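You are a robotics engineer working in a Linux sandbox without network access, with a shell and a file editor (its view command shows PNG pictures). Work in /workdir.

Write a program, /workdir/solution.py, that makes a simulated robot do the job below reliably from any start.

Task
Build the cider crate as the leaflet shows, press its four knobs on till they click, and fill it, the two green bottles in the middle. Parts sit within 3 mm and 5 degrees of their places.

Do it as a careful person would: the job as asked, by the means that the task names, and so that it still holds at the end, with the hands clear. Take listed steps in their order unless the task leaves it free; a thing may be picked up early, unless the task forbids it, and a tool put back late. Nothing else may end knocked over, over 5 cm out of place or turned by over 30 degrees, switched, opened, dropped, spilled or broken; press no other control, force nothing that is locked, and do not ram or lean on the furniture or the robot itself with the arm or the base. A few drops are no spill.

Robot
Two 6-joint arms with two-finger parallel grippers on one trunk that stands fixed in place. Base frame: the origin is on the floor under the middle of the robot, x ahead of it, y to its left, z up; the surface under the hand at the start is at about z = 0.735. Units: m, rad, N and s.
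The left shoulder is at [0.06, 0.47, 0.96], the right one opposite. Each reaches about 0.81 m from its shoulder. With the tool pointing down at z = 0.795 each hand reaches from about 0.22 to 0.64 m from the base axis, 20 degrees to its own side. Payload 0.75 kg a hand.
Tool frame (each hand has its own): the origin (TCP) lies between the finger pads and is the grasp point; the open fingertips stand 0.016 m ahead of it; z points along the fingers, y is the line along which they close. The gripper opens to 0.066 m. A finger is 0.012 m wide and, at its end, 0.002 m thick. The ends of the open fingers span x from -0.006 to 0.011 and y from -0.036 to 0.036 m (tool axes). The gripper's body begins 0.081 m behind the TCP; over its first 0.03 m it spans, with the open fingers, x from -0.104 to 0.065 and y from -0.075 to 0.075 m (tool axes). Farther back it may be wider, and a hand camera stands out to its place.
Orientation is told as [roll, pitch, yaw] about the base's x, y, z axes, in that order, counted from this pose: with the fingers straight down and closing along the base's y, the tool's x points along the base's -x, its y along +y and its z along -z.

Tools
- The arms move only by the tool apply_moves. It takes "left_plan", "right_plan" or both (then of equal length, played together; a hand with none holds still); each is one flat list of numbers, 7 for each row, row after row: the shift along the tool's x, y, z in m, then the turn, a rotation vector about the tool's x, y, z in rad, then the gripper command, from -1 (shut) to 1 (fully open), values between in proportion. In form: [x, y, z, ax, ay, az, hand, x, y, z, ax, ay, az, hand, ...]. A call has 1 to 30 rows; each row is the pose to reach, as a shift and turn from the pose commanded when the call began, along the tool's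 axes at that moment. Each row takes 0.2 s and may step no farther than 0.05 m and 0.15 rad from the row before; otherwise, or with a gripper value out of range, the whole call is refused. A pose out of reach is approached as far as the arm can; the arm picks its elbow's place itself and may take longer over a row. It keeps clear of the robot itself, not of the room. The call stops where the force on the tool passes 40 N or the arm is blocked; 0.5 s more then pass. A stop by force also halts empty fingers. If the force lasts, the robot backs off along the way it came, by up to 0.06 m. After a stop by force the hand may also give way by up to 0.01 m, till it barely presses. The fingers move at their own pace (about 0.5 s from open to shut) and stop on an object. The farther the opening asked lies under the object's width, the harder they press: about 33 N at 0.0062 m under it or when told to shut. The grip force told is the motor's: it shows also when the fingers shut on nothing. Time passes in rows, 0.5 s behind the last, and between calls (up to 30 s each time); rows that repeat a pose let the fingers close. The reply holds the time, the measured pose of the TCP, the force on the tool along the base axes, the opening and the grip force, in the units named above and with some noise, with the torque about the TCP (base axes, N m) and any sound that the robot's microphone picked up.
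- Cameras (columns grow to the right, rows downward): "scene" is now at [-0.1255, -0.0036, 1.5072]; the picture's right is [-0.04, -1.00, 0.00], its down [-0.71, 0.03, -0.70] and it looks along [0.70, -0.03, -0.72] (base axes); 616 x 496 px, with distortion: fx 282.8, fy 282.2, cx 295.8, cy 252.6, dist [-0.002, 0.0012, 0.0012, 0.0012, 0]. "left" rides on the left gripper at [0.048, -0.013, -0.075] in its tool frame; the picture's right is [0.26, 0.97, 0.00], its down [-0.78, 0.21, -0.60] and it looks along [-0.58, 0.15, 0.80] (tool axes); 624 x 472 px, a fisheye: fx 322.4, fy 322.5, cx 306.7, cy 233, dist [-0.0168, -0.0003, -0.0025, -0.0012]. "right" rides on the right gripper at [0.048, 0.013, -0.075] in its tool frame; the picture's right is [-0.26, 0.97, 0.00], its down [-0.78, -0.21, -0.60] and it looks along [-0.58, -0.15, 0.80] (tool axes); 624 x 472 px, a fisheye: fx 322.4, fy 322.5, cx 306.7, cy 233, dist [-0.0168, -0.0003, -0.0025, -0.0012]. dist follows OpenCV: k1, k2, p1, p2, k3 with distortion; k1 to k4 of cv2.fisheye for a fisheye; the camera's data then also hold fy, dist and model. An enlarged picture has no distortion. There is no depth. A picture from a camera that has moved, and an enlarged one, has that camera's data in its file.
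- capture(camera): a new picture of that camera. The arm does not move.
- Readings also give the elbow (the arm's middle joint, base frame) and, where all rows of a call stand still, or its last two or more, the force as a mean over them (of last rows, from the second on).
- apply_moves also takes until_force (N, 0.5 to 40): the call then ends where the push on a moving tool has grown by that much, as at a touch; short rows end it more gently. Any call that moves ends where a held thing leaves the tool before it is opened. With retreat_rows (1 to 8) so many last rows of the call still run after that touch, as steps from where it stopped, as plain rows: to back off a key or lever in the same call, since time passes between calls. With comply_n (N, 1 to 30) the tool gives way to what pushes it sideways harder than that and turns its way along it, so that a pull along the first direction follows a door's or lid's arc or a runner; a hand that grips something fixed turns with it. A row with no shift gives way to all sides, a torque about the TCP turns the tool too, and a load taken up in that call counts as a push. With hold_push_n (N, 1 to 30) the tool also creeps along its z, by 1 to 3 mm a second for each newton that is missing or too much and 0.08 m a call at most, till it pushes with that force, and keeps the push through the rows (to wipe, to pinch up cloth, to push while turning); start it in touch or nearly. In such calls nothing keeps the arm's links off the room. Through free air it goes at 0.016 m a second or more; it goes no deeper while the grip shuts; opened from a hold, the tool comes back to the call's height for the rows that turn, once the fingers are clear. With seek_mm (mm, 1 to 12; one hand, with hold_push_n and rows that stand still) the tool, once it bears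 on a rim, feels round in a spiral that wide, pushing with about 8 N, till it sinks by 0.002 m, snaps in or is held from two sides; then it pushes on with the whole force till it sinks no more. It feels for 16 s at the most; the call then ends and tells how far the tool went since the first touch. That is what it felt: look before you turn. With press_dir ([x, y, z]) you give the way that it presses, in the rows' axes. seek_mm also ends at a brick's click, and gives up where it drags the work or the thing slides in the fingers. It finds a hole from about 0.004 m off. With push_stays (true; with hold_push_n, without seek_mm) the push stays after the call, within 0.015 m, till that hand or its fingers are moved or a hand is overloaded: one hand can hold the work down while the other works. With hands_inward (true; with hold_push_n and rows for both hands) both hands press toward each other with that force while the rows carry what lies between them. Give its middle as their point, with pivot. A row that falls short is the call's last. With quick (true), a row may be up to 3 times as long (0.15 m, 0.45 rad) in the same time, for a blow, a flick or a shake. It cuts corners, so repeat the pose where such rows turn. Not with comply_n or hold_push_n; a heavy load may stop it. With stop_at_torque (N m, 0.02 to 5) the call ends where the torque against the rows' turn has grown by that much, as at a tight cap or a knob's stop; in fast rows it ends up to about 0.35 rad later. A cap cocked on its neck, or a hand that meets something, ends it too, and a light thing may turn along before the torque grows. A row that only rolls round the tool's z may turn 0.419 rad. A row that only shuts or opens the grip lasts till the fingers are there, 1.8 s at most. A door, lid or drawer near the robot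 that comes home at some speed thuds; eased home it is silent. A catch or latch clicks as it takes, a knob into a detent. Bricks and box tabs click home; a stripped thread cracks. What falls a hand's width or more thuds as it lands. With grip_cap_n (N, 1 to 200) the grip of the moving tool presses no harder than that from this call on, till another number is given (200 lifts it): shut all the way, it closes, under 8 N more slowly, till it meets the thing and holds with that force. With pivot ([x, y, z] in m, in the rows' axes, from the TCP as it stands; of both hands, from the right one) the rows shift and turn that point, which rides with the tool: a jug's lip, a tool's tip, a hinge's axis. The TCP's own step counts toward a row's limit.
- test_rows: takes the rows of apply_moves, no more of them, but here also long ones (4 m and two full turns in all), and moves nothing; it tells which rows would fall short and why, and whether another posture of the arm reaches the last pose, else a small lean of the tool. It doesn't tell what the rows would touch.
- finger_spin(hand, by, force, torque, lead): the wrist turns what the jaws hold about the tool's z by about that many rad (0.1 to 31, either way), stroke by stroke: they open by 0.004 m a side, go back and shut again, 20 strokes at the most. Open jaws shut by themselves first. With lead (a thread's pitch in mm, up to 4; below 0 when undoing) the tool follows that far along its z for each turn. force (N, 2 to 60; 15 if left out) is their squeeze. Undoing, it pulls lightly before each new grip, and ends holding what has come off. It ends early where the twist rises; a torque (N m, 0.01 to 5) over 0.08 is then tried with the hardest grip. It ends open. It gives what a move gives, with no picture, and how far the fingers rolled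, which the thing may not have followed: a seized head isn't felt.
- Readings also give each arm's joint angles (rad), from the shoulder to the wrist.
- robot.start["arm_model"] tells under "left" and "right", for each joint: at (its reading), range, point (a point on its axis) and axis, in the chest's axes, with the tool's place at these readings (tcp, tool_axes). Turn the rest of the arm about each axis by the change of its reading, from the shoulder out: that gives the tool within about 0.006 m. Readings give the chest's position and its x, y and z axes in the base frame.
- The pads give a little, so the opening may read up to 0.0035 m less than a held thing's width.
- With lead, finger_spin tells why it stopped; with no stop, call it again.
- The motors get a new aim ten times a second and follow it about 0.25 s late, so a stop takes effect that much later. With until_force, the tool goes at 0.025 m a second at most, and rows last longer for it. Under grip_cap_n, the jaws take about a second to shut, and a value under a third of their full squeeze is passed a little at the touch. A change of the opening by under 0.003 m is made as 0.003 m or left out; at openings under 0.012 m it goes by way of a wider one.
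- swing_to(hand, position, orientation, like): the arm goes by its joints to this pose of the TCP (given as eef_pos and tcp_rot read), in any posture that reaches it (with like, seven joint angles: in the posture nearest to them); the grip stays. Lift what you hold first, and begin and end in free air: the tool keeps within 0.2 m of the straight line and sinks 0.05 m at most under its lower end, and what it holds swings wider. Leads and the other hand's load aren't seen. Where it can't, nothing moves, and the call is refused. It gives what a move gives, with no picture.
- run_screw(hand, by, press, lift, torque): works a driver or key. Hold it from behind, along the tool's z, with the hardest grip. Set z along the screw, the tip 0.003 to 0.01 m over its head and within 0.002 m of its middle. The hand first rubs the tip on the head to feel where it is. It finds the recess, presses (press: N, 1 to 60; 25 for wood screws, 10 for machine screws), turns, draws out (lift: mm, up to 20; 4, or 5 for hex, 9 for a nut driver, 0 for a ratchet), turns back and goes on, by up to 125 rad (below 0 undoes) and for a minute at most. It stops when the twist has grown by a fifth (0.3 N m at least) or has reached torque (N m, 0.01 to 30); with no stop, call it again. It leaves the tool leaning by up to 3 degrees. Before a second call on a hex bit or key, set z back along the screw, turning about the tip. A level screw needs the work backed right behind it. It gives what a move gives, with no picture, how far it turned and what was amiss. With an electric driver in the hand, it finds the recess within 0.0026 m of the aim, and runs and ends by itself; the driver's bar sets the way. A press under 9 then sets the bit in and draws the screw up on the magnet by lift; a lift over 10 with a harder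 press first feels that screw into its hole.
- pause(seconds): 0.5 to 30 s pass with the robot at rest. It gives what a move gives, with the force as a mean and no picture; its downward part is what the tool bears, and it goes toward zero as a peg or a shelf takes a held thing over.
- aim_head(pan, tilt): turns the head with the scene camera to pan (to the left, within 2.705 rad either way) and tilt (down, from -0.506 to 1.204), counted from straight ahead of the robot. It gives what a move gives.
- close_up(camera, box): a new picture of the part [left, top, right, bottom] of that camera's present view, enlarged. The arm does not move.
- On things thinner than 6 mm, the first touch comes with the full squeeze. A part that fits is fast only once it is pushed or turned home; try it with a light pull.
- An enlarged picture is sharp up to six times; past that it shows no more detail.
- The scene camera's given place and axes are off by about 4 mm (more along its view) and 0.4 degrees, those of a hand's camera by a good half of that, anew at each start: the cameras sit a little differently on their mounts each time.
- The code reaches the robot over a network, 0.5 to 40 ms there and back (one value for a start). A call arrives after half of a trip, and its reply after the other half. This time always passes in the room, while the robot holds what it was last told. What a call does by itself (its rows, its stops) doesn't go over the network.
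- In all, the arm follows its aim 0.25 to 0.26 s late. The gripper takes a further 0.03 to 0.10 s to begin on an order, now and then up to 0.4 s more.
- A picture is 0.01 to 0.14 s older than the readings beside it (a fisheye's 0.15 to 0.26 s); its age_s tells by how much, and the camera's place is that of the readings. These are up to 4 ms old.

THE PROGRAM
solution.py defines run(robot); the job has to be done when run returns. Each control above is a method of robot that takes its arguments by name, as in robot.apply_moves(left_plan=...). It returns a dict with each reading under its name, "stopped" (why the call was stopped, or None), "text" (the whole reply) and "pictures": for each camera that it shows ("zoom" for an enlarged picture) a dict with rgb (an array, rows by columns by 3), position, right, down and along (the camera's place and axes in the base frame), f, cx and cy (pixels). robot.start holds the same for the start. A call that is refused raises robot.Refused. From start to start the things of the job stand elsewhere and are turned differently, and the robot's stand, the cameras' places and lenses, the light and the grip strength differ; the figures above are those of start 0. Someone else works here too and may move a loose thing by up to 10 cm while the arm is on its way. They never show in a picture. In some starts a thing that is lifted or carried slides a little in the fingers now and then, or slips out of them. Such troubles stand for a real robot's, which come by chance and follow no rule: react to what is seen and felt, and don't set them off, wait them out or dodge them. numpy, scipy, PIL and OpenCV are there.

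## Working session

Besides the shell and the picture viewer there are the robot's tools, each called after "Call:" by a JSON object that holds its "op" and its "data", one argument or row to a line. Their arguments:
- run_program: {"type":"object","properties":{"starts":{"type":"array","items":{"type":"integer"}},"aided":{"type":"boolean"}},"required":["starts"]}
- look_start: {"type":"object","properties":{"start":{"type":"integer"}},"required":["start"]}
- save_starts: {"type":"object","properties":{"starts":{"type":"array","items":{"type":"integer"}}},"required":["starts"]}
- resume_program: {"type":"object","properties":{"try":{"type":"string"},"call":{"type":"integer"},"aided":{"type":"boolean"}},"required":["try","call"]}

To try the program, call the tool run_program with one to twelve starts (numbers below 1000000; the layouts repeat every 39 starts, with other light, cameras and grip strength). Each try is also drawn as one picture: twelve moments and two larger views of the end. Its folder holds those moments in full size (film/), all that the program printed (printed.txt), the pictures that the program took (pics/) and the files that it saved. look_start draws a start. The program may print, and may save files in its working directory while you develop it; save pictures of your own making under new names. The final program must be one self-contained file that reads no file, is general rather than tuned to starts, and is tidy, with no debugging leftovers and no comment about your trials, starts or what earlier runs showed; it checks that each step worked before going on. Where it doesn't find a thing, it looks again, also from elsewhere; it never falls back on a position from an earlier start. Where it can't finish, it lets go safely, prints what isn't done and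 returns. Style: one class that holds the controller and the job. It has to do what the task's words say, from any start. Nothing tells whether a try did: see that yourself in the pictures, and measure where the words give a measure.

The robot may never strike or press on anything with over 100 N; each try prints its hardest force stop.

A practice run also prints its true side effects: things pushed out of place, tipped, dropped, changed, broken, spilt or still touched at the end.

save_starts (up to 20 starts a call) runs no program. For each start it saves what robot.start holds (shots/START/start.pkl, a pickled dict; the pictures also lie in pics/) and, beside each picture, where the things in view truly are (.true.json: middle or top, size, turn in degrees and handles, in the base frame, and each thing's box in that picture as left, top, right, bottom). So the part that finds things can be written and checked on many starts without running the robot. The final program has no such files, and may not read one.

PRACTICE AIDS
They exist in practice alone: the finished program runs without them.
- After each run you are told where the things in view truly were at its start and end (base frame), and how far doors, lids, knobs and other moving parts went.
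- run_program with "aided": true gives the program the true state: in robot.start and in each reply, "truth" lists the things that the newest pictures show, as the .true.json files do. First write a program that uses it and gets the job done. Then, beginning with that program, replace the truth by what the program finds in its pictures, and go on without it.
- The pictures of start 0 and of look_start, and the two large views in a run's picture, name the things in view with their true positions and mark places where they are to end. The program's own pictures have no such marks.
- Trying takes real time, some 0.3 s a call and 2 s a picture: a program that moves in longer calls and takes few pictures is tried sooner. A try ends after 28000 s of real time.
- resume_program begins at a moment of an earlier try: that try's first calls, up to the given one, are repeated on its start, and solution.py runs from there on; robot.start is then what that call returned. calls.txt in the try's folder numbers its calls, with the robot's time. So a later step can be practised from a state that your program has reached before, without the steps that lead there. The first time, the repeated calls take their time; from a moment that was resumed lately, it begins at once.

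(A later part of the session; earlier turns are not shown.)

```bash
cd /workdir; sed -n 1,420p src/p5_job.py
```

```text
# ---------------------------------------------------------------- the job

ON_TABLE = np.array([1, 1, 0.02, 0.05, 0.05, 8])    # a spread, scaled by that of the position
IN_HAND = np.array([0.003, 0.0008, 0.003, 0.02, 0.06, 0.02])        # along the tool's axes
IN_CRATE = np.array([0.002, 0.002, 0.002, 0.03, 0.03, 0.02])
SOUGHT = ("long", "short", "leaflet", "divider", "bottle", "knob")      # in this order
SEATED = 0.003, np.radians(5)           # how far a part may be off its place, and tilted
PATIENCE = 70                           # moves and fresh looks, at the most
LOOKOUTS = [(0.47, 0.3), (0.44, 0.5), (0.42, 0.12), (0.3, 0.35)]     # on either side of the table


class CrateBuilder:
    """Keeps the model of the table and of both arms, and does the job with it."""

    def __init__(self, robot):
        self.robot = robot
        self.things = []
        self.crate = body_of(SHAPES["crate"], pose(), "crate")
        self.head = self.head_belief = self.lens = self.table = None
        self.station = None                 # where the crate is to stand while it is built
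        self.fresh = False                  # whether nothing has been moved since the last survey
        self.setbacks = 0                   # since the last part went into its place
        self.snapped = False                # whether the knob in hand was heard to go home
        self.room = {site.name: room_in_crate(site.kind, site.pose, site.step) for site in SITES}
        self.arms = {name: self.new_arm(name) for name in HANDS}
        self.note(robot.start)

    def new_arm(self, name):
        start = self.robot.start
        hand = body_of(None, pose())
        return Record(
            name=name, shoulder=np.add(start["chest position"], start["arm_model"][name]["point"][1]),
            errors=np.zeros(len(ERROR_SPREAD)), doubt=np.diag(ERROR_SPREAD ** 2), last_look=pose(),
            command=None, headings=np.ones(6), trims=np.zeros((2, 6)),
            grip=FULL_OPENING, held=None, load=0.0, mount=None, hand=hand,
            links=[body_of(link_shape(UPPER_ARM, 0.045), pose()),
                   body_of(link_shape(FOREARM, 0.036), pose()), hand])

    # ------------------------------------------------------------ moving

    def note(self, reply):
        """Take in the readings of a reply."""
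        self.snapped |= "snap" in str(reply.get("heard"))
        for name, arm in self.arms.items():
            axes = Rotation.from_euler("xyz", reply[name + "_tcp_rot"]).as_matrix() @ DOWN
            arm.reading = pose(reply[name + "_eef_pos"], axes)
            arm.joints = joints_of(arm, arm.reading)
            arm.opening = reply[name + "_opening"]
            arm.force = np.array(reply[name + "_contact_force"])
            self.update_links(arm)

    def update_links(self, arm):
        arm.links[0].pose, arm.links[1].pose, _ = link_poses(arm, arm.joints + arm.errors[:6])
        arm.hand.pose = true_tool(arm, arm.joints, arm.errors)
        arm.hand.shape = hand_shape(round(1000 * arm.opening, 1))
        ride_along(self.things)

    def swing(self, arm, command):
        """Go by the joints to a commanded pose; rows are counted from it afterwards."""
        orientation = Rotation.from_matrix(command[:3, :3] @ DOWN).as_euler("xyz")
        reply = self.robot.swing_to(hand=arm.name, position=command[:3, 3].tolist(),
                                    orientation=orientation.tolist())
        self.note(reply)
        arm.command = arm.reading if reply["stopped"] else command

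    def send(self, arm, commands, **options):
        """Command a series of poses, in as many rows and calls as that takes."""
        poses = [arm.command]
        for command in commands:
            start, step = poses[-1], twist(inverse(poses[-1]) @ command)
            count = 1 + int(max(length(step[:3]) / 0.045, length(step[3:]) / 0.13))
            poses += [start @ untwist(step * (k + 1) / count) for k in range(count)]
        for first in range(1, len(poses), 22):
            chunk, back = poses[first:first + 22], inverse(arm.command)
            rows = [(*twist(back @ command), 2 * arm.grip / FULL_OPENING - 1) for command in chunk]
            reply = self.robot.apply_moves(**{arm.name + "_plan": np.ravel(rows).tolist()}, **options)
            self.note(reply)
            arm.command = chunk[-1]
            if reply["stopped"]:
                holding = arm.joints + joint_lag(arm, arm.joints[None], 0, arm.load)[0]
                self.swing(arm, link_poses(arm, holding)[2])
                break
        return reply

    def follow(self, arm, joints, free=True, push=0.0):
        """Take the arm through rows of joint readings, leading each joint by what it will lag.

        In free air, what the joints still miss at the end trims that lead for later moves.
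        """
        for _ in range(10):
            rows = slowed(arm, joints) if arm.load > HEAVY else joints
            rows, last, headings = np.vstack([rows, rows[-1], rows[-1]]), arm.joints, []
            for row in rows:
                moving = np.abs(row - last) > 0.0012
                arm.headings = np.where(moving, np.sign(row - last), arm.headings)
                last = np.where(moving, row, last)
                headings.append(arm.headings)
            headings = np.array(headings)
            if push:
                headings = np.sign(np.round(joint_lag(arm, rows, 0, -push) - joint_lag(arm, rows, 0, 0), 3))
            aims = rows + joint_lag(arm, rows, headings, arm.load - push)
            aims += np.where(headings > 0, arm.trims[1], arm.trims[0])
            aims[:, 2] = np.maximum(aims[:, 2], CRANK + 0.15)
            reply = self.send(arm, link_poses(arm, aims)[2])
            if not reply["stopped"] or arm.load < HEAVY or burden(arm, arm.reading, arm.load) < EASY_BURDEN:
                break
            joints = joints[length(joints - arm.joints).argmin():]
        if reply["stopped"]:
            raise RuntimeError(f"the {arm.name} arm was stopped: {reply['stopped']}")
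        if free:
            gains = 0.6 + 0.25 * np.outer((-1, 1), arm.headings)
            arm.trims = np.clip(arm.trims + gains * (joints[-1] - arm.joints), -0.04, 0.04)
        return reply

    def move(self, arm, goal, free=True):
        self.follow(arm, joints_for(arm, sweep(arm, arm.hand.pose, goal, 0.012)), free)

    def lower(self, arm, frame, goal, stops, span):
        """Ease a frame on the tool down onto its goal, and return how far above it it ended.

        stops are pairs of a height and of how far off the frame may be there, sideways. With
        None for that, it may be touching something, and is not pulled into line.
        """
        trims = arm.trims
        for height, slack in stops:
            for _ in range(5 if slack else 1):
                self.follow(arm, [gentle_joints(arm, frame, raised(goal, height), span)])
                if not slack:
                    arm.trims = np.clip(arm.trims, trims - 0.005, trims + 0.005)
                here = arm.hand.pose @ frame
                miss = (here - goal)[:3, 3]
                if miss[2] > height + 0.007:
                    arm.trims = trims
                    return miss[2]
                if slack and length(miss[:2]) + span * abs(wrap(yaw_of(here) - yaw_of(goal))) < slack:
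                    break
            if slack:
                trims = arm.trims
        arm.trims = trims
        return miss[2]

    def set_grip(self, arm, opening):
        arm.grip = min(opening, FULL_OPENING)
        self.send(arm, [arm.command])

    def other(self, arm):
        return self.arms[HANDS[arm.name == HANDS[0]]]

    def others(self, thing):
        """The things that are neither this one nor riding on it."""
        return [other for other in self.things
                if other is not thing and (thing is None or other.carrier is not thing)]

    def weight(self, thing):
        return sum(KIT[other.kind].weight for other in self.things if other is thing or other.carrier is thing)

    def route(self, arm, start, goal, thing=None, seat=None):
        """The best way up, across and down between two poses, or None if there is none."""
        maps = height_maps(self.others(thing))
        load = np.zeros((0, 3)) if thing is None else carry(seat, skin(thing.shape))
        opening = max(arm.opening, arm.grip) if thing is None else KIT[thing.kind].width
        best, least, weight = None, np.inf, 0 if thing is None else self.weight(thing)
        for lift, reach in product((0, 0.02, 0.045, 0.075, 0.11, 0.15, 0.19), (0.575, 0.53, 0.48)):
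            level = max(start[2, 3], goal[2, 3]) + lift
            corners = [start, raised(start, level - start[2, 3]), raised(goal, level - goal[2, 3]), goal]
            legs = [sweep(arm, a, b, 0.012) for a, b in zip(corners, corners[1:])]
            path = np.concatenate([legs[0], legs[0][-1:], legs[1], legs[1][-1:], legs[2]])
            limits = [length(wrist_of(arm, end)) - 0.8 * length(path[:, :3, 3] - end[:3, 3]) for end in (start, goal)]
            path = within_reach(arm, path, np.maximum(reach, np.maximum(*limits)))
            gone = [length(path[:, :3, 3] - end[:3, 3]) for end in (start, goal)]
            cost = (3 * length(np.diff(path[:, :3, 3], axis=0)).sum() + strain(arm, path[1:], weight).mean())
            if cost >= least or np.abs(np.diff(joints_for(arm, path), axis=0)).max() > 0.35:
                continue
            points = np.concatenate([arm_points(arm, path, opening), carry(path, load)], 1)
            under_way = np.minimum(*[length(path[:, :2, 3] - end[:2, 3]) for end in (start, goal)])
            points[..., 2] -= np.minimum(0.5 * under_way, 0.014)[:, None]
            crowd = crowding(maps, points)
            cost += np.where(np.minimum(*gone) < 0.015, np.minimum(crowd, 3), crowd).sum()
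            if cost < least:
                best, least = path, cost
        return best

    def travel(self, arm, goal):
        path = self.route(arm, arm.hand.pose, goal, arm.held, arm.held and arm.held.seat)
        if path is None:
            raise RuntimeError(f"the {arm.name} arm has no way to {goal[:3, 3].round(3)}")
        self.follow(arm, joints_for(arm, path[::-2][::-1]))

    def rest_pose(self, arm):
        return tool_at(arm.shoulder + (0.2, 0.08 * np.sign(arm.shoulder[1]), 0.08), 0.0)

    def park(self, arm):
        if length(arm.hand.pose[:3, 3] - self.rest_pose(arm)[:3, 3]) > 0.05:
            self.travel(arm, self.rest_pose(arm))

    # ------------------------------------------------------------ seeing

    def view(self, picture, body, mount):
        built = [thing for thing in self.things if thing.site or thing is self.crate]
        rims = cv2.morphologyEx(height_maps(built)[0], cv2.MORPH_CLOSE, np.ones((31, 31), np.uint8))
        return Record(picture=picture, body=body, mount=mount, things=self.things, rims=rims,
                      image=cv2.GaussianBlur(picture["rgb"].astype(np.float32), (0, 0), 0.7),
                      robot=[link for arm in self.arms.values() for link in arm.links])

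    def hand_view(self, arm):
        picture = self.robot.capture(camera=arm.name)["pictures"][arm.name]
        if arm.mount is None:
            arm.mount = inverse(arm.reading) @ camera_pose(picture)
        return self.view(picture, arm.hand, arm.mount)

    def scene_view(self, points):
        """A close-up from the head that takes in these points."""
        pixels = project(self.lens, carry(inverse(self.head.pose), points))
        low, high, whole = pixels.min(0), pixels.max(0), np.array(self.lens["rgb"].shape[1::-1])
        size = whole * np.clip(((high - low + 8) / whole).max(), 1 / 6, 1)
        corner = np.clip((low + high - size) / 2, 0, whole - size)
        reply = self.robot.close_up(camera="scene", box=[int(v) for v in (*corner, *(corner + size))])
        return self.view(reply["pictures"]["zoom"], self.head, pose())

    def table_views(self):
        return [self.scene_view([(x, y, z) for x, z in ((0.2, TABLE), (0.82, TABLE + 0.18)) for y in band])
                for band in ((0.1, 0.7), (-0.25, 0.3), (-0.7, -0.1))]

    def all_of(self, kind):
        return [thing for thing in self.things if thing.kind == kind]

    def parts(self):
        return [thing for thing in self.things if thing.kind not in ("rack", "leaflet")]

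    def forget(self, thing):
        self.things[:] = self.others(thing)

    def settle(self, views, thing, spread, reach=16):
        """Fit one thing on the table, with whatever rides on it, to the views.

        The first thing of all has to tell the errors of the head's camera as well.
        """
        group = [other for other in self.things if other is thing or other.carrier is thing]
        ride_along(group)
        beliefs = [belief(thing, spread * ON_TABLE)] + [self.head_belief] * (len(self.things) == 1)
        return fit_poses(views, group, beliefs, (reach,))

    def search(self, views, kind):
        """Add things of a kind that show in the views and are not known yet, the clearest first."""
        found, rack = [], self.all_of("rack")
        for place in sightings(views, kind, self.table, KIT[kind].count + 3):
            if kind == "divider" and (not rack or length((place - rack[0].pose)[:3, 3]) < 0.05):
                place = raised(place, RACK_BED)
            thing = body_of(SHAPES.get(kind, SHAPES["brown"]), place, kind)
            self.things.append(thing)
            if kind == "bottle":
                thing.glass = glass_colour(views, thing)
                thing.shape = SHAPES[thing.glass]
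            if kind in ("leaflet", "divider"):
                self.settle(views, thing, np.array([0.03, 0.006, 0.006, 0.006, 0.006, 0.006]), 50)
            fit = self.settle(views, thing, 0.006)
            self.forget(thing)
            if confirmed(fit, thing):
                found.append((agreement(fit, thing) * np.trace(fit.found[id(thing)]) ** 0.3, thing))
        for _, thing in sorted(found, key=lambda pair: -pair[0]):
            tops = height_maps([other for other in self.things if other.kind != "rack"])[0]
            inside = carry(thing.pose, 0.8 * thing.shape.points)
            if kind in self.missing() and (inside[:, 2] < read_map(tops, inside)).mean() < 0.1:
                self.things.append(thing)
        for thing in self.all_of(kind):
            if not thing.carrier:
                self.settle(views, thing, 0.004)

    def find_crate(self, views):
        """Find the crate by its colour, or else near where it was, with what is built on it."""
        last, group = self.crate.pose, [thing for thing in self.things if thing.carrier is self.crate]
        self.forget(self.crate)
        places = sightings(views, "crate", self.table, 3)
        self.things += [self.crate, *group]
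        shifts = sorted(product(np.arange(-0.12, 0.13, 0.03), repeat=2), key=length)
        for place in places + [shifted(last, (x, y, 0)) for x, y in shifts if group]:
            self.crate.pose = upright(*place[:3, 3], yaw_of(last) + wrap(yaw_of(place) - yaw_of(last), np.pi))
            self.settle(views, self.crate, 0.012, 36)
            if confirmed(self.settle(views, self.crate, 0.003), self.crate):
                return
        self.crate.pose = last
        ride_along(self.things)
        raise RuntimeError("the crate is not to be seen")

    def missing(self):
        return [kind for kind in SOUGHT if len(self.all_of(kind)) < KIT[kind].count]

    def survey(self):
        """Check the whole table from the head, and look for whatever is gone or not yet known."""
        for arm in self.arms.values():
            self.park(arm)
        views = self.table_views()
        if self.table is None:
            self.table = table_top(views)
        for thing in self.parts():
            if not thing.carrier and thing is not self.crate and refuted(self.settle(views, thing, 0.003), thing):
                self.forget(thing)
        if not self.all_of("crate") or not (self.crate.carrier or confirmed(self.settle(views, self.crate, 0.003), self.crate)):
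            self.find_crate(views)
        for kind in (kind for _ in range(3) for kind in self.missing()):
            self.search(views, kind)
            standing = [thing for thing in self.parts() if not thing.carrier]
            fit_poses(views, self.parts(), [self.head_belief] + [belief(thing, 0.004 * ON_TABLE) for thing in standing], ())
        self.place_rack()
        self.fresh = True

    def place_rack(self):
        """The rack is known by the two dividers that stand in it."""
        places = [thing.pose for thing in self.all_of("divider") if not thing.carrier]
        if len(places) == 2 and length((places[0] - places[1])[:3, 3]) < 0.06:
            self.things[:] = [thing for thing in self.things if thing.kind != "rack"]
            middle = (places[0] + places[1])[:2, 3] / 2
            self.things.append(body_of(SHAPES["rack"], upright(*middle, TABLE, yaw_of(places[0])), "rack"))

    def look_around(self):
        """Search with the hands' cameras for what the head cannot see."""
        for (x, y), arm in product(LOOKOUTS, sorted(self.arms.values(), key=lambda arm: arm.shoulder[1])):
            if set(self.missing()) - {"leaflet"}:
                self.park(self.other(arm))
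                self.travel(arm, tool_at((x, y * np.sign(arm.shoulder[1]), 1.0), 0.0, 0.15))
                views = self.look(arm).views
                for kind in self.missing():
                    self.search(views, kind)
        for kind in set(self.missing()) - {"leaflet"}:
            raise RuntimeError(f"a {kind} is not to be found")

    def start_up(self):
        """Swing the arms out of the head's sight, find the things and learn the cameras' errors."""
        for arm in self.arms.values():
            self.swing(arm, self.rest_pose(arm))
        self.robot.aim_head(pan=0.0, tilt=0.92)
        self.lens = self.robot.capture(camera="scene")["pictures"]["scene"]
        self.head = body_of(None, camera_pose(self.lens))
        self.head_belief = belief(self.head, (0.004, 0.004, 0.009, 0.007, 0.007, 0.007))
        self.survey()
        for arm in self.arms.values():
            self.travel(arm, tool_at(arm.shoulder * (1, 0.75, 1) + (0.26, 0, 0.04), 0.0))
            self.find_mount(arm)
            self.look(arm)
            self.park(arm)

    def find_mount(self, arm):
        """Measure where the camera sits on the hand, from the open fingers in its picture."""
        view = self.hand_view(arm)
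        camera = body_of(None, arm.hand.pose @ arm.mount)
        view.body, view.mount, view.things = camera, pose(), []
        fit_poses([view], [arm.hand], [belief(camera, [0.003] * 3 + [0.004] * 3)], (24, 10))
        arm.mount = inverse(arm.hand.pose) @ camera.pose

    def look(self, arm, beliefs=(), scene=None):
        """Measure the hand, and the things that have beliefs, against all that is in sight.

        The hand's own camera is used, and the head's as well if there are points to aim it at.
        What is seen of the hand corrects the arm's errors, as in a Kalman filter.
        """
        moved = twist(inverse(arm.last_look) @ arm.reading)
        keep = np.exp(-(length(moved[:3]) + 0.2 * length(moved[3:])) / 0.12)
        fading = np.ones(len(arm.errors))
        fading[PASSING] = keep
        arm.errors = arm.errors * fading
        arm.doubt = arm.doubt * np.outer(fading, fading) + np.diag((1 - fading ** 2) * ERROR_SPREAD ** 2)
        arm.last_look = arm.reading
        self.update_links(arm)
        views = [self.hand_view(arm)] + ([] if scene is None else [self.scene_view(scene)])
        slopes = error_slopes(arm)
        doubt, before = slopes @ arm.doubt @ slopes.T, arm.hand.pose
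        reach = int(np.clip(900 * np.sqrt(np.trace(doubt[3:, 3:])), 18, 50))
        fit = fit_poses(views, [*self.parts(), arm.hand], [belief(arm.hand, doubt), *beliefs], (reach, 12))
        gain = arm.doubt @ slopes.T @ np.linalg.inv(doubt)
        settled = fit.scatter[id(arm.hand)] + np.diag([0.0004] * 3 + [0.002] * 3) ** 2
        arm.errors = arm.errors + gain @ twist(inverse(before) @ arm.hand.pose)
        arm.doubt = arm.doubt + gain @ (settled - doubt) @ gain.T
        for thing in self.things:
            if thing.carrier:
                thing.seat = inverse(thing.carrier.pose) @ thing.pose
        self.update_links(arm)
        return Record(views=views, **vars(fit))

    def check(self, fit, needed):
        """Make sure that a look showed the needed things, and left none of the others in doubt."""
        for thing in self.parts():
            if any(thing is other for other in needed):
                gone = refuted(fit, thing) or not (self.fresh or confirmed(fit, thing))
            else:
                gone = (not self.fresh and not thing.carrier and refuted(fit, thing) and
                        refuted(self.settle(fit.views, thing, 0.003), thing))
            if gone:
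                if not thing.site and thing is not self.crate:
                    self.forget(thing)
                raise RuntimeError(f"a {thing.kind} is not where it was")

    # ------------------------------------------------------------ planning

    def open_sites(self):
        taken = {thing.site for thing in self.things}
        return [site for site in SITES if site.name not in taken]

    def under_way(self):
        """The things that are in a hand, or wait in the crate for the other hand."""
        return [thing for thing in self.things if thing.carrier and not thing.site and thing is not self.crate]

    def loose(self, site):
        """The things that could go to a site; one that is under way comes before all others."""
        def fitting(things):
            return [thing for thing in things if (thing.kind, thing.glass, thing.site) == (site.kind, site.glass, None)]

        return fitting(self.under_way()) or fitting(self.things)

    def free_sites(self):
        """The open sites of the step in hand; those at which a thing is waiting come last."""
        sites = [site for site in self.open_sites() if site.step == self.open_sites()[0].step]
        waiting = [thing.seat for thing in self.under_way() if thing.carrier is self.crate]
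        return [site for site in sites
                if all(length((seat - site.pose)[:2, 3]) > 0.03 for seat in waiting)] or sites

    def next_sites(self):
        """The sites to fill next; for knobs and bottles only the one farthest from them."""
        sites = self.free_sites()
```

```bash
cd /workdir; sed -n 420,866p src/p5_job.py
```

```text
        sites = self.free_sites()
        if sites[0].kind not in ROUND:
            return sites
        stock = np.mean([thing.pose[:3, 3] for thing in self.all_of(sites[0].kind) if not thing.site], 0)
        shoulder = min((arm.shoulder for arm in self.arms.values()), key=lambda point: length(point - stock))
        return [max(sites, key=lambda site: (any(thing.glass == site.glass for thing in self.under_way()),
                                             length((self.crate.pose @ site.pose)[:3, 3] - shoulder)))]

    def effort(self, arm, spec, tools, costs, load, rise, maps):
        """Add to the costs of tool poses their strain, also higher by rise, and their want of room.

        Poses that are sure to cost more than the best may be passed over, and count as impossible.
        """
        costs = np.broadcast_to(costs, tools.shape[:-2])
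        order = np.flatnonzero(np.isfinite(costs + stretch(arm, tools, load)))
        poses, result = tools.reshape(-1, 4, 4)[order], np.full(costs.shape, np.inf)
        costs = costs.flat[order] + np.maximum(*[strain(arm, raised(poses, height), load) for height in (0, rise)])
        ranks = np.argsort(costs)[:np.isfinite(costs).sum()]
        for chunk in np.array_split(ranks, 1 + len(ranks) // 180):
            if len(chunk) and costs[chunk[0]] < result.min():
                points = arm_points(arm, poses[chunk], spec.width + FINGER_ROOM)
                result.flat[order[chunk]] = costs[chunk] + crowding(maps, points)
        return result

    def plan(self, thing, goals, rise, penalties=0.0):
        """The ways to bring a thing to one of the goals in a single go; if it is held, in that grip."""
        spec, turns, load = KIT[thing.kind], turns_of(thing.kind), self.weight(thing)
        maps = height_maps(self.others(thing))
        near = height_maps(self.things) if thing is self.crate else maps
        ends = (goals[:, None] @ turns).reshape(-1, 4, 4)
        penalties = np.repeat(np.broadcast_to(penalties, len(goals)), len(turns))
        clear, ways = spec.top - spec.grip + 0.03, []
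        for arm in self.arms.values():
            if arm.held is thing:
                grips, costs = inverse(thing.seat)[None], np.zeros(1)
            elif self.other(arm).held is thing:
                continue
            else:
                grips, costs = all_grips(thing.kind)
                tools = thing.pose @ grips
                costs = costs + np.maximum(burden(arm, tools, load) - EASY_BURDEN, 0) * 3
                costs = self.effort(arm, spec, tools, costs, 0.0, clear, near)
                grips, costs = grips[costs.argmin(0), np.arange(grips.shape[1])], costs.min(0)
            grips, costs = grips[np.isfinite(costs)], costs[np.isfinite(costs)]
            totals = self.effort(arm, spec, ends @ grips[:, None], costs[:, None] + penalties, load, max(rise, clear), maps)
            ways += [Record(arm=arm, thing=thing, spec=spec, grip=grip, site=None, final=False, goal=ends[total.argmin()],
                            rise=rise, choice=total.argmin() // len(turns), cost=total.min())
                     for grip, total in zip(grips, totals) if np.isfinite(total.min())]
        return ways

    def lift_off(self, arm, thing, tool):
        """The two poses by which a hand gets a thing clear of what is round it, or None.

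        Where the shoulder is too weak to lift it, the thing is first slid nearer on the table.
        """
        nearer = within_strength(arm, tool, self.weight(thing))
        slide = (nearer - tool)[:3, 3]
        points = carry(thing.pose, skin(thing.shape)) + np.linspace(0, 1, 5)[:, None, None] * slide
        tops = read_map(height_maps(self.others(thing))[1], points) - points[..., 2]
        if thing.carrier is self.crate:
            tops[:] = TABLE + next(rims[0] for kind, _, rims, _ in STEPS if kind == thing.kind) - thing.pose[2, 3]
        if length(slide) and tops[1:].max() > 0.003:
            return None
        return raised(nearer, 0.004 * bool(length(slide))), raised(nearer, max(0.025, tops.max() + HOVER))

    def best_way(self, ways):
        """The cheapest of the ways for which the arm has routes, or None.

        After setbacks chance has a say as well, so that a way that fails is not tried for ever.
        """
        luck = np.random.default_rng(self.setbacks).random(len(ways)) * max(self.setbacks - 1, 0)
        for index in np.argsort([way.cost for way in ways] + luck)[:12]:
            way = ways[index]
            arm, start = way.arm, way.thing.pose @ way.grip
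            lifted = [start] if arm.held else self.lift_off(arm, way.thing, start)
            if lifted is None:
                continue
            legs = [(lifted[-1], raised(way.goal @ way.grip, max(way.rise, 0.025)), way.thing, inverse(way.grip))]
            legs += [(arm.hand.pose, raised(start, way.spec.top - way.spec.grip + 0.03))] * (not arm.held)
            if all(self.route(arm, *leg) is not None for leg in legs):
                return way
        return None

    def ways_in(self, things, sites, penalties=None):
        """Ways to bring things straight to one of the sites: to stay, or with penalties only to wait."""
        goals = self.crate.pose @ np.array([site.pose for site in sites])
        ways = [way for thing in things for way in
                self.plan(thing, goals, sites[0].entries[0] + HOVER, 0.0 if penalties is None else penalties)]
        for way in ways:
            way.site, way.final = sites[way.choice], penalties is None
        return ways

    def onward(self, places, sites):
        """The cost of bringing a thing from each of the places (rows) to each of the sites."""
        frame = self.crate.pose if self.at_station() else self.station
        (grips, costs), load, totals = all_grips(sites[0].kind), KIT[sites[0].kind].weight, []
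        for arm in self.arms.values():
            give = np.array([(self.room[site.name] + strain(arm, raised(frame @ site.pose, site.entries[0] + HOVER) @ grips, load)).min(0)
                             for site in sites])
            useful = np.isfinite(give).any(0)
            take = strain(arm, places[:, None, None] @ grips[:, useful], load).min(1) + costs[useful]
            totals.append((take[:, None] + give[:, useful]).min(-1, initial=HOPELESS))
        return np.min(totals, 0)

    def ways_aside(self, thing, sites=(), shunned=()):
        """Ways to a free spot, from which the thing can go on with ease to one of the sites.

        Without sites, it is put where it best fills the gap that the rest of its kind leave.
        """
        spots = spots_on(self.table, thing.shape, 0.025, 1 if thing.kind in ROUND else 6)
        in_place = self.things + [body_of(SHAPES["crate"], self.station, "crate")]
        spots = spots[~np.any([in_the_way(thing, spots, other) for other in in_place], 0)]
        for place in shunned:
            spots = spots[length((spots - place)[:, :2, 3]) > ELBOW_ROOM + 0.02]
        costs = HANDLING.get(thing.kind, 0) * (1 + thing.moves) + 2 * length(spots[:, :2, 3] - thing.pose[:2, 3])
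        later = [site for site in self.open_sites() if (site.kind, site.glass) == (thing.kind, thing.glass)]
        if sites:
            costs += self.onward(spots, sites).min(1)
        elif later:
            rest = [other.pose for other in self.loose(later[0]) if other is not thing]
            table = self.onward(np.reshape(rest, (-1, 4, 4)), later).clip(0, 8)
            tables = [np.delete(table, column, 1) for column in range(len(later))]
            left = np.array([table[linear_sum_assignment(table)].sum() for table in tables])
            costs += (self.onward(spots, later).clip(0, 10) + left - left.min()).min(1)
        return self.plan(thing, spots[costs < HOPELESS], HOVER, costs[costs < HOPELESS])

    def at_station(self):
        return not self.crate.carrier and alike(self.crate.pose, self.station, 0.015)

    def ways_on(self, sites):
        """Ways toward the sites: straight there or, where that is hard, to the other hand."""
        kind, things = sites[0].kind, self.loose(sites[0])
        ways = self.ways_in(things, sites)
        if kind in HANDLING and min([way.cost for way in ways], default=np.inf) > 4:
            ways += [way for thing in things for way in self.ways_aside(thing, sites)]
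            spare = [site for site in self.free_sites() if all(site is not other for other in sites)]
            if spare and not any(thing.carrier is self.crate for thing in things):
                onward = self.onward(self.crate.pose @ np.array([site.pose for site in spare]), sites)
                ways += self.ways_in(things, spare, HANDLING[kind] + onward.min(1))
        return ways

    def make_room(self, things):
        """A way to take off a bottle that stands near one of the things, or None."""
        places = [thing.pose for thing in things]
        gaps = [(min(length((bottle.pose - place)[:2, 3]) for place in places), bottle)
                for bottle in self.all_of("bottle") if not bottle.carrier]
        for gap, bottle in sorted(gaps, key=lambda pair: pair[0]):
            way = 0 < gap < ELBOW_ROOM and self.best_way(self.ways_aside(bottle, (), places))
            if way:
                return way
        return None

    def next_way(self):
        """The next single move that the job needs, or None if none can be found."""
        if self.at_station():
            sites = self.next_sites()
            things, ways = self.loose(sites[0]), self.ways_on(sites)
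        else:
            things = [other for other in self.others(self.crate)
                      if other.kind in HANDLING and in_the_way(self.crate, self.station, other)]
            ways = ([way for thing in things for way in self.ways_aside(thing)] if things else
                    self.plan(self.crate, self.station[None], HOVER))
        held = next((arm.held for arm in self.arms.values() if arm.held), None)
        if not held:
            return self.best_way(ways) or self.make_room(things or [self.crate])
        hopeful = self.setbacks < 2 or held.kind not in HANDLING
        way = hopeful and self.best_way([way for way in ways if way.thing is held])
        return way or held.kind in HANDLING and self.best_way(self.ways_aside(held))

    def rehearse(self, station, limit):
        """What the rest of the job costs with the crate at a station, played through in a copy of the model."""
        model, total = copy(self), 0.0
        model.things, model.crate, model.arms = deepcopy((self.things, self.crate, self.arms))
        model.station, model.setbacks = station, 0
        while model.open_sites():
            way = total < limit and model.next_way()
            if not way:
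                return total + HOPELESS * len(model.open_sites())
            total += way.cost + (way.thing is model.crate) * self.crate_handling()
            way.arm.held, way.thing.carrier, way.thing.pose = None, None, way.goal
            model.arrived(way)
        return total

    def crate_handling(self):
        return HANDLING["crate"] * (self.weight(self.crate) / KIT["crate"].weight) ** 3

    def rough_costs(self, frames):
        """A quick guess at the cost of the rest of the job for each crate pose, the first being its own."""
        tops, arms = height_maps(self.others(self.crate))[0], self.arms.values()
        room = room_in_crate("crate", pose(), self.open_sites()[0].step)
        lifting = np.array([rough_effort(arm, "crate", frames, room, 0.06, tops) for arm in arms])
        costs = ((lifting + lifting[:, :1].clip(0, 12)).min(0) + self.crate_handling() +
                 2 * length(frames[:, :2, 3] - self.crate.pose[:2, 3]) +
                 sum(in_the_way(self.crate, frames, other) * 1.5 * HANDLING.get(other.kind, HOPELESS)
                     for other in self.others(self.crate)))
        costs[0] = HOPELESS * bool(self.crate.carrier)
        for site in self.open_sites():
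            stock = np.reshape([thing.pose for thing in self.loose(site)], (-1, 4, 4))
            open_ = costs < HOPELESS
            costs[open_] += np.min([
                rough_effort(arm, site.kind, frames[open_] @ site.pose, self.room[site.name], site.entries[0] + HOVER, tops) +
                np.mean(rough_effort(arm, site.kind, stock, 0.0, 0.0) > 4) * 1.5 * HANDLING.get(site.kind, HOPELESS)
                for arm in arms], 0)
        return costs

    def choose_station(self):
        """Rehearse the job at the most promising places for the crate, and settle on the best."""
        frames = np.concatenate([self.crate.pose[None], spots_on(self.table, self.crate.shape, 0.018, 12)])
        tried, least = [], np.inf
        for frame in frames[np.argsort(self.rough_costs(frames))]:
            if len(tried) >= (4 if least < HOPELESS else 12):
                break
            if not any(alike(frame, other, 0.03) for other in tried):
                tried.append(frame)
                total = self.rehearse(frame, min(least, HOPELESS))
                if total < least:
                    least, self.station = total, frame

    # ------------------------------------------------------------ handling

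    def pick(self, way):
        """Grip a thing and lift it clear."""
        arm, thing, spec = way.arm, way.thing, way.spec
        rise, pads = spec.top - spec.grip, pose((0, 0, 0.008))
        arm.grip = spec.width + 2 * FINGER_ROOM
        self.travel(arm, raised(thing.pose @ way.grip, rise + 0.03))
        self.check(self.look(arm, [belief(thing, 0.003 * ON_TABLE)]), [thing])
        arm.grip = spec.width + FINGER_ROOM
        stops = [(rise + 0.008, 0.004), (0.007, 0.0025), (0.0, 0.002)]
        if self.lower(arm, pads, thing.pose @ way.grip @ pads, stops, 0.03) > 0.005:
            raise RuntimeError(f"the fingers did not get down round a {thing.kind}")
        self.set_grip(arm, 0.0)
        if not -0.005 < arm.opening - spec.width < 0.003:
            raise RuntimeError(f"the fingers closed to {arm.opening:.4f} m on a {thing.kind}")
        arm.held, arm.load, thing.carrier, thing.seat = thing, self.weight(thing), arm.hand, inverse(way.grip)
        self.lift(arm)

    def lift(self, arm):
        """Get the held thing clear of what is round it."""
        poses = self.lift_off(arm, arm.held, arm.hand.pose)
        if poses is None:
            raise RuntimeError(f"a {arm.held.kind} is too far off to be lifted")
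        path = np.concatenate([sweep(arm, a, b, 0.012) for a, b in zip((arm.hand.pose, *poses), poses)])
        self.follow(arm, joints_for(arm, within_reach(arm, path, FARTHEST + 0.004)))

    def release(self, arm):
        """Let go, and lift the hand clear."""
        spec = KIT[arm.held.kind]
        arm.held.carrier, arm.held, arm.load = None, None, 0.0
        self.follow(arm, [arm.joints], free=False)
        self.set_grip(arm, spec.width + FINGER_ROOM)
        self.move(arm, raised(arm.hand.pose, spec.top - spec.grip + 0.03))

    def set_down(self, way, base, target):
        """Measure the held thing over its target on the base, and ease it down; again if it sticks."""
        arm, thing = way.arm, way.thing
        entries = way.site.entries if way.site else []
        stops = [(way.rise - HOVER + height, slack) for height, slack in ((0.008, 0.002), (0.004, 0.001 if entries else 0.002))]
        height = stops[-1][0]
        while height > 0:
            close = any(-0.004 < height - entry < 0.013 for entry in entries)
            height = max(height - (0.003 if close else 0.01), -0.002)
            stops.append((height, None))
        bodies = [thing, base] if way.site else [thing]
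        for _ in range(4):
            for doubt in (1, 4):
                beliefs = [belief(arm.hand, doubt * IN_HAND, thing)] + [belief(body, 0.002 * ON_TABLE) for body in bodies[1:]]
                fit = self.look(arm, beliefs, np.concatenate([carry(body.pose, body.shape.points) for body in bodies]))
                if confirmed(fit, thing):
                    break
            self.check(fit, bodies[1:])
            if self.lower(arm, thing.seat, base.pose @ target, stops, thing.shape.high[0]) < 0.005:
                return
            self.move(arm, raised(base.pose @ target, way.rise) @ inverse(thing.seat))
        raise RuntimeError(f"a {thing.kind} does not go down")

    def press(self, knob):
        """Set the shut fingertips on a knob, and push a little harder each time till it snaps on."""
        tips, spec, options = pose((0.006, 0, 0.016)), KIT["knob"], []
        grips, costs = all_grips("knob")
        top = raised(knob.pose, KNOB_HEIGHT)
        tools = pose(top[:3, 3], grips[..., :3, :3]) @ inverse(tips)
        luck = np.random.default_rng(self.setbacks).random(tools.shape[:2]) * self.setbacks
        for arm in self.arms.values():
            turning = length((tools - arm.hand.pose)[..., :3, :].reshape(*luck.shape, -1))
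            totals = self.effort(arm, spec, tools, 2 * costs + 0.5 * turning + luck, 0.0, 0.03, height_maps(self.others(knob)))
            options.append((totals.min(), arm, tools.reshape(-1, 4, 4)[totals.argmin()]))
        cost, arm, tool = min(options, key=lambda option: option[0])
        if not np.isfinite(cost):
            raise RuntimeError("a knob cannot be reached")
        self.park(self.other(arm))
        arm.grip = spec.width + FINGER_ROOM
        self.travel(arm, raised(tool, 0.022))
        beliefs = [belief(self.crate, 0.002 * ON_TABLE)]
        self.check(self.look(arm, beliefs, carry(self.crate.pose, self.crate.shape.points)), [self.crate])
        goal = pose(raised(knob.pose, KNOB_HEIGHT)[:3, 3], tool[:3, :3])
        arm.grip, self.snapped = 0.0, False
        self.lower(arm, tips, goal, [(0.011, 0.003), (0.006, 0.0015), (0.0, None)], 0.01)
        joints = arm.joints
        for push in (8, 13, 18, 22, 26, 30, 34, 38):
            if self.snapped or length((arm.hand.pose @ tips - goal)[:3, 3]) > 0.009:
                break
            self.follow(arm, [joints], free=False, push=push)
        knob.pressed = self.snapped
        self.follow(arm, [joints], free=False)
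        self.move(arm, raised(arm.hand.pose, 0.025))
        if not knob.pressed:
            raise RuntimeError("a knob does not click")
        self.setbacks = 0

    def arrived(self, way):
        """Enter in the model that a thing has come to the end of its way."""
        thing = way.thing
        thing.moves += 1
        if way.site:
            thing.carrier, thing.site = self.crate, way.site.name if way.final or thing.pressed else None
            thing.seat = inverse(self.crate.pose) @ thing.pose
        ride_along(self.things)

    def inspect(self, way, base, target):
        """See that a thing that was let go is there, and tell whether it sits as it should."""
        thing = way.thing
        points = np.concatenate([carry(part.pose, part.shape.points) for part in self.parts()])
        for doubt in (1, 4):
            thing.pose = base.pose @ target
            fit = self.look(way.arm, [belief(thing, doubt * IN_CRATE, base), belief(base, 0.002 * ON_TABLE)]
                            if way.site else [belief(thing, doubt * 0.003 * ON_TABLE)], points)
            if not refuted(fit, thing):
                break
        else:
            self.forget(thing)
            raise RuntimeError(f"a {thing.kind} is not where it was put")
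        off = inverse(base.pose @ target) @ thing.pose
        sits = length(off[:3, 3]) < SEATED[0] + 0.002 * (thing.kind in ROUND) and tilt_of(off) < SEATED[1]
        if way.site and thing.kind != "bottle" and (sits or not confirmed(fit, thing)):
            thing.pose = base.pose @ target
        return fit, sits or not confirmed(fit, thing)

    def transfer(self, way):
        """Take a thing to its place in the crate, or to a spot on the table."""
        arm, thing = way.arm, way.thing
        base = self.crate if way.site else body_of(None, pose())
        target = inverse(base.pose) @ way.goal
        self.park(self.other(arm))
        if not arm.held:
            self.pick(way)
        self.travel(arm, raised(way.goal, max(way.rise, 0.025)) @ inverse(thing.seat))
        self.snapped = False
        self.set_down(way, base, target)
        thing.pose, thing.pressed = base.pose @ target, self.snapped
        self.release(arm)
        self.fresh = False
        fit, sits = self.inspect(way, base, target)
        way.final &= sits or thing.moves > 3
        self.arrived(way)
        if way.final:
            self.setbacks = 0
        self.check(fit, [])

    def recover(self):
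        """After trouble: let go of what is not held well, lift the hands clear and look anew."""
        for arm in self.arms.values():
            thing = arm.held
            if thing and arm.opening < 0.6 * KIT[thing.kind].width:
                thing.carrier, arm.held, arm.load = None, None, 0.0
                thing.pose = upright(*thing.pose[:2, 3], TABLE, yaw_of(thing.pose))
                ride_along(self.things)
            if not arm.held:
                self.set_grip(arm, max(arm.grip, arm.opening + FINGER_ROOM))
            if arm.held:
                self.lift(arm)
            elif arm.hand.pose[2, 3] < TABLE + 0.25:
                self.move(arm, within_reach(arm, raised(arm.hand.pose, 0.05), FARTHEST))
        self.survey()
        self.station = None

    # ------------------------------------------------------------ the order of work

    def unpressed(self):
        return [knob for knob in self.all_of("knob") if knob.site and not knob.pressed]

    def advance(self):
        """Do the next single thing that the job needs."""
        self.look_around()
        if self.unpressed():
            self.press(self.unpressed()[0])
            return
        if self.station is None:
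            self.choose_station()
        way = self.next_way()
        if not way:
            raise RuntimeError(f"there is no way to bring a {self.open_sites()[0].kind} to its place")
        self.transfer(way)

    def work(self):
        """Do the job, getting over troubles as they come. Returns what stopped it, if anything."""
        trouble = None
        for _ in range(PATIENCE):
            try:
                if trouble:
                    print("Looking anew:", trouble)
                    self.recover()
                    trouble = None
                elif any(arm.mount is None for arm in self.arms.values()):
                    self.start_up()
                elif self.open_sites():
                    self.advance()
                else:
                    for arm in self.arms.values():
                        self.park(arm)
                    return None
            except Exception as error:
                trouble = error
                self.setbacks += 1
                if self.setbacks > 6:
                    break
        return trouble or "it takes too many moves"

    def let_go(self, arm):
        """Put down what a hand still holds: on a free spot or, failing that, where it is."""
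        thing = arm.held
        self.station = self.crate.pose
        with suppress(Exception):
            self.transfer(self.best_way(self.ways_aside(thing)))
        if arm.held:
            stops = [(height, None) for height in np.arange(thing.pose[2, 3] - TABLE, -0.004, -0.004)]
            self.lower(arm, thing.seat, upright(*thing.pose[:2, 3], TABLE, yaw_of(thing.pose)), stops, 0.03)
            self.release(arm)

    def run(self):
        """Do the job, or as much of it as can be done, and say how it ended."""
        trouble = self.work()
        if not trouble:
            print("The crate is built, its knobs have clicked and it is filled.")
            return
        for arm in self.arms.values():
            with suppress(Exception):
                if arm.held:
                    self.let_go(arm)
                self.park(arm)
        left = [site.kind for site in self.open_sites()]
        print(f"Stopped: {trouble}. Knobs not pressed home: {len(self.unpressed())}. Not in place:",
              ", ".join(f"{left.count(kind)} x {kind}" for kind in dict.fromkeys(left)) or "nothing")


def run(robot):
    CrateBuilder(robot).run()
```

```bash
cd /workdir; cat src/p4_kit.py; cat dev/x3.py; cat dev/lg
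```

```text
# ---------------------------------------------------------------- the kit and its leaflet

def part(count, width=0.0, weight=0.0, top=0.0, grip=0.0, offsets=(0,), leans=(0,), room=(0, 0)):
    """How many there are, and how to handle one.

    width: where it is gripped; weight: in N; top: its height; grip: the height that the
    fingertips reach down to; offsets along it and leans (degrees): the grips to choose from;
    room: half length and width of the patch that the hand needs round it.
    """
    return Record(**locals())


SLAT_LEANS = (0, 10, 20, 30, 40)
KIT = {
    "leaflet": part(1),
    "rack": part(1),
    "crate": part(1, 0.006, 2.8, BOARD_TOP, 0.044, (0, -0.018, -0.03), (0, 12, 24, 35, 42, 48, 54)),
    "divider": part(2, 0.006, 0.2, DIVIDER_HEIGHT, 0.036, (-0.022, 0.022, -0.036, 0.036),
                    (0, 12, 24, 36), (0.07, 0.05)),
    "short": part(4, SLAT_WIDTH, 0.2, SLAT_HEIGHT, 0.004, (0, -0.03, 0.03, -0.042, 0.042),
                  SLAT_LEANS, (0.03, 0.06)),
    "long": part(4, SLAT_WIDTH, 0.3, SLAT_HEIGHT, 0.004, (0, -0.03, 0.03, -0.064, 0.064),
                 SLAT_LEANS, (0.03, 0.06)),
    "knob": part(4, 2 * KNOB_RADIUS, 0.1, KNOB_HEIGHT, 0.005, (0,), (0, 12, 24, 34, 42), (0.04, 0.04)),
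    "bottle": part(6, 0.028, 3.9, BOTTLE_HEIGHT, 0.145, (0,), (0, 10, 20, 30, 38, 45, 52), (0.04, 0.04)),
}
FINGER_ROOM = 0.014                     # how much wider than a thing the fingers open round it
ELBOW_ROOM = 0.16                       # a bottle that is nearer to a thing may be in the hand's way
HOVER = 0.016                           # how high a thing waits above where it will first touch
WALL_TOP = FLOOR_TOP + 4 * SLAT_HEIGHT

# The leaflet's steps: kind, the height it rests at, the heights at which it meets its guides,
# and its places (x, y, yaw) in the crate.
SHORT_SIDES = [(x, 0, np.pi / 2) for x in (-POST_X, POST_X)]
LONG_SIDES = [(0, y, 0) for y in (-POST_Y, POST_Y)]
STEPS = [
    ("divider", FLOOR_TOP, (BOARD_TOP, BOARD_TOP - 0.03), [(x, 0, np.pi / 2) for x in (-SLOT_X, SLOT_X)]),
    ("short", FLOOR_TOP, (POST_TOP,), SHORT_SIDES),
    ("long", FLOOR_TOP + SLAT_HEIGHT, (POST_TOP,), LONG_SIDES),
    ("short", FLOOR_TOP + 2 * SLAT_HEIGHT, (POST_TOP,), SHORT_SIDES),
    ("long", FLOOR_TOP + 3 * SLAT_HEIGHT, (POST_TOP,), LONG_SIDES),
    ("knob", WALL_TOP, (POST_TOP,), list(product((-POST_X, POST_X), (-POST_Y, POST_Y), (0,)))),
    ("bottle", FLOOR_TOP, (WALL_TOP,), list(product((-CELL_X, 0, CELL_X), (-CELL_Y, CELL_Y), (0,)))),
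]
SITES = [Record(step=step, kind=kind, pose=upright(x, y, level, yaw), name=(step, x, y),
                entries=[rim - level for rim in rims],
                glass=("brown" if x else "green") if kind == "bottle" else None)
         for step, (kind, level, rims, places) in enumerate(STEPS) for x, y, yaw in places]

# What it costs, in the units of strain, to handle a thing once more.
HANDLING = {"crate": 4.0, "short": 2.0, "long": 2.0, "knob": 2.0, "bottle": 3.0}
HOPELESS = 100.0
HEAVY = 2.0                             # N


def grips_for(kind):
    """The tool poses, in a thing's own frame, at which it may be held, and what each costs."""
    spec = KIT[kind]
    offset, lean = (grid.ravel() for grid in np.meshgrid(spec.offsets, np.radians(spec.leans)))
    tips = np.column_stack([offset, 0 * offset, spec.grip + 0.005 * np.sin(lean)])
    tools = tool_at(tips, 0.0, lean) @ pose((-0.0035, 0, -0.016))
    tools[:, 0, 3] += 0.011 * np.sin(lean)
    return tools, (10 + 15 * spec.weight) * np.abs(offset) + 1.5 * lean ** 2


def turns_of(kind):
    """The turns about its upright axis that leave a thing looking the same."""
    count = 24 if kind in ROUND else 2
    return upright(0, 0, 0, np.linspace(0, 2 * np.pi, count, endpoint=False))


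def all_grips(kind):
    """The tool poses for every turn (rows) and grip (columns) of a thing, and the grips' costs."""
    grips, costs = grips_for(kind)
    return turns_of(kind)[:, None] @ grips, costs


def room_in_crate(kind, where, step):
    """For all grips on a thing in the crate, the cost of the hand's want of room at that step."""
    frame = upright(0.5, 0, TABLE)
    built = [body_of(SHAPES[site.glass or site.kind], frame @ site.pose) for site in SITES if site.step < step]
    hand = hand_skin(round(1000 * (KIT[kind].width + FINGER_ROOM)))
    maps = height_maps([body_of(SHAPES["crate"], frame), *built])
    return crowding(maps, carry(frame @ where @ all_grips(kind)[0], hand))


def rough_effort(arm, kind, places, room, rise, tops=None):
    """The least cost of holding a thing above each of many places, by reach and by tall things."""
    grips, costs = all_grips(kind)
    usable = np.isfinite(costs + room) & np.ones(grips.shape[:2], bool)
    tools = raised(places, rise)[:, None] @ grips[usable]
    costs = (np.broadcast_to(costs + room, usable.shape)[usable] + stretch(arm, tools, KIT[kind].weight) +
             (np.maximum(0.34 - length(wrist_of(arm, tools)), 0) / 0.05) ** 2)
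    if tops is not None:
        palms = carry(tools, [(-0.02, 0, -0.1)])[..., 0, :]
        low = (tops < palms[..., 2].min() - rise - 0.04).astype(np.uint8)
        costs[CELL * read_map(cv2.distanceTransform(low, cv2.DIST_L2, 5), palms) < 0.095] = np.inf
    return costs.min(-1, initial=HOPELESS)


def alike(a, b, distance):
    """Whether two poses of the crate are much the same, either way round."""
    return length((a - b)[:3, 3]) < distance and abs(wrap(yaw_of(a) - yaw_of(b), np.pi)) < 9 * distance


def footprint(form, frames, half=None):
    """Middles, axes and half sizes of a shape's outline on the table, or of a patch round it."""
    half = (form.high - form.low)[:2] / 2 if half is None else np.array(half)
    return carry(frames, [form.middle])[..., 0, :2], frames[..., :2, :2], half + 0.006


def overlap(many, one):
    (middles, axes, half), (middle, other_axes, other_half) = many, one
    gap, mixed = middles - middle, np.abs(axes.swapaxes(-1, -2) @ other_axes)
    return ((np.abs(np.einsum("...i,...ij->...j", gap, axes)) < half + mixed @ other_half).all(-1) &
            (np.abs(gap @ other_axes) < other_half + half @ mixed).all(-1))


def in_the_way(thing, frames, other):
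    """At which of the frames a thing would overlap another, or leave no room to grip either."""
    mine = footprint(thing.shape, frames), footprint(thing.shape, frames, KIT[thing.kind].room)
    theirs = footprint(other.shape, other.pose), footprint(other.shape, other.pose, KIT[other.kind].room)
    return overlap(mine[0], theirs[0]) | overlap(mine[1], theirs[0]) | overlap(mine[0], theirs[1])


def spots_on(table, form, spacing, headings):
    """A grid of poses at which a shape stands wholly on the table."""
    grid = np.meshgrid(np.arange(0.24, 0.6, spacing), np.arange(-0.7, 0.7, spacing),
                       np.arange(headings) * np.pi / headings)
    frames = upright(grid[0].ravel(), grid[1].ravel(), TABLE, grid[2].ravel())
    corners = carry(frames, np.where(CORNERS, form.high, form.low))
    return frames[read_map(table, corners).min(-1) > 0.008]
RESUME = None
def run(robot):
    b=Debug(robot)
    try:
        if RESUME: b.load('/workdir/runs/'+RESUME)
        b.run()
        b.keep()
    except Exception: print(traceback.format_exc()[-700:])
    finally: b.end()
#!/bin/bash
# usage: dev/lg RUN_startN from to [pattern-to-drop] [width]
d=$(ls -d /workdir/runs/$1* | head -1)
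awk -v a=$2 -v b=$3 '{ if (match($0,/^\[[0-9]+/)) n=substr($0,2,RLENGTH-1)+0; if (n>=a && n<=b) print }' $d/log.txt | sed -E 's/ +/ /g; s/\[ /[/g; s/ \]/]/g; s/\(left hand\).*//; s/\(right hand\).*//; s/ tilt 0.0//g; s/ 0.7350//g; s/ yaw//g' | grep -vE "${4:-^$}" | cut -c1-${5:-150}
```

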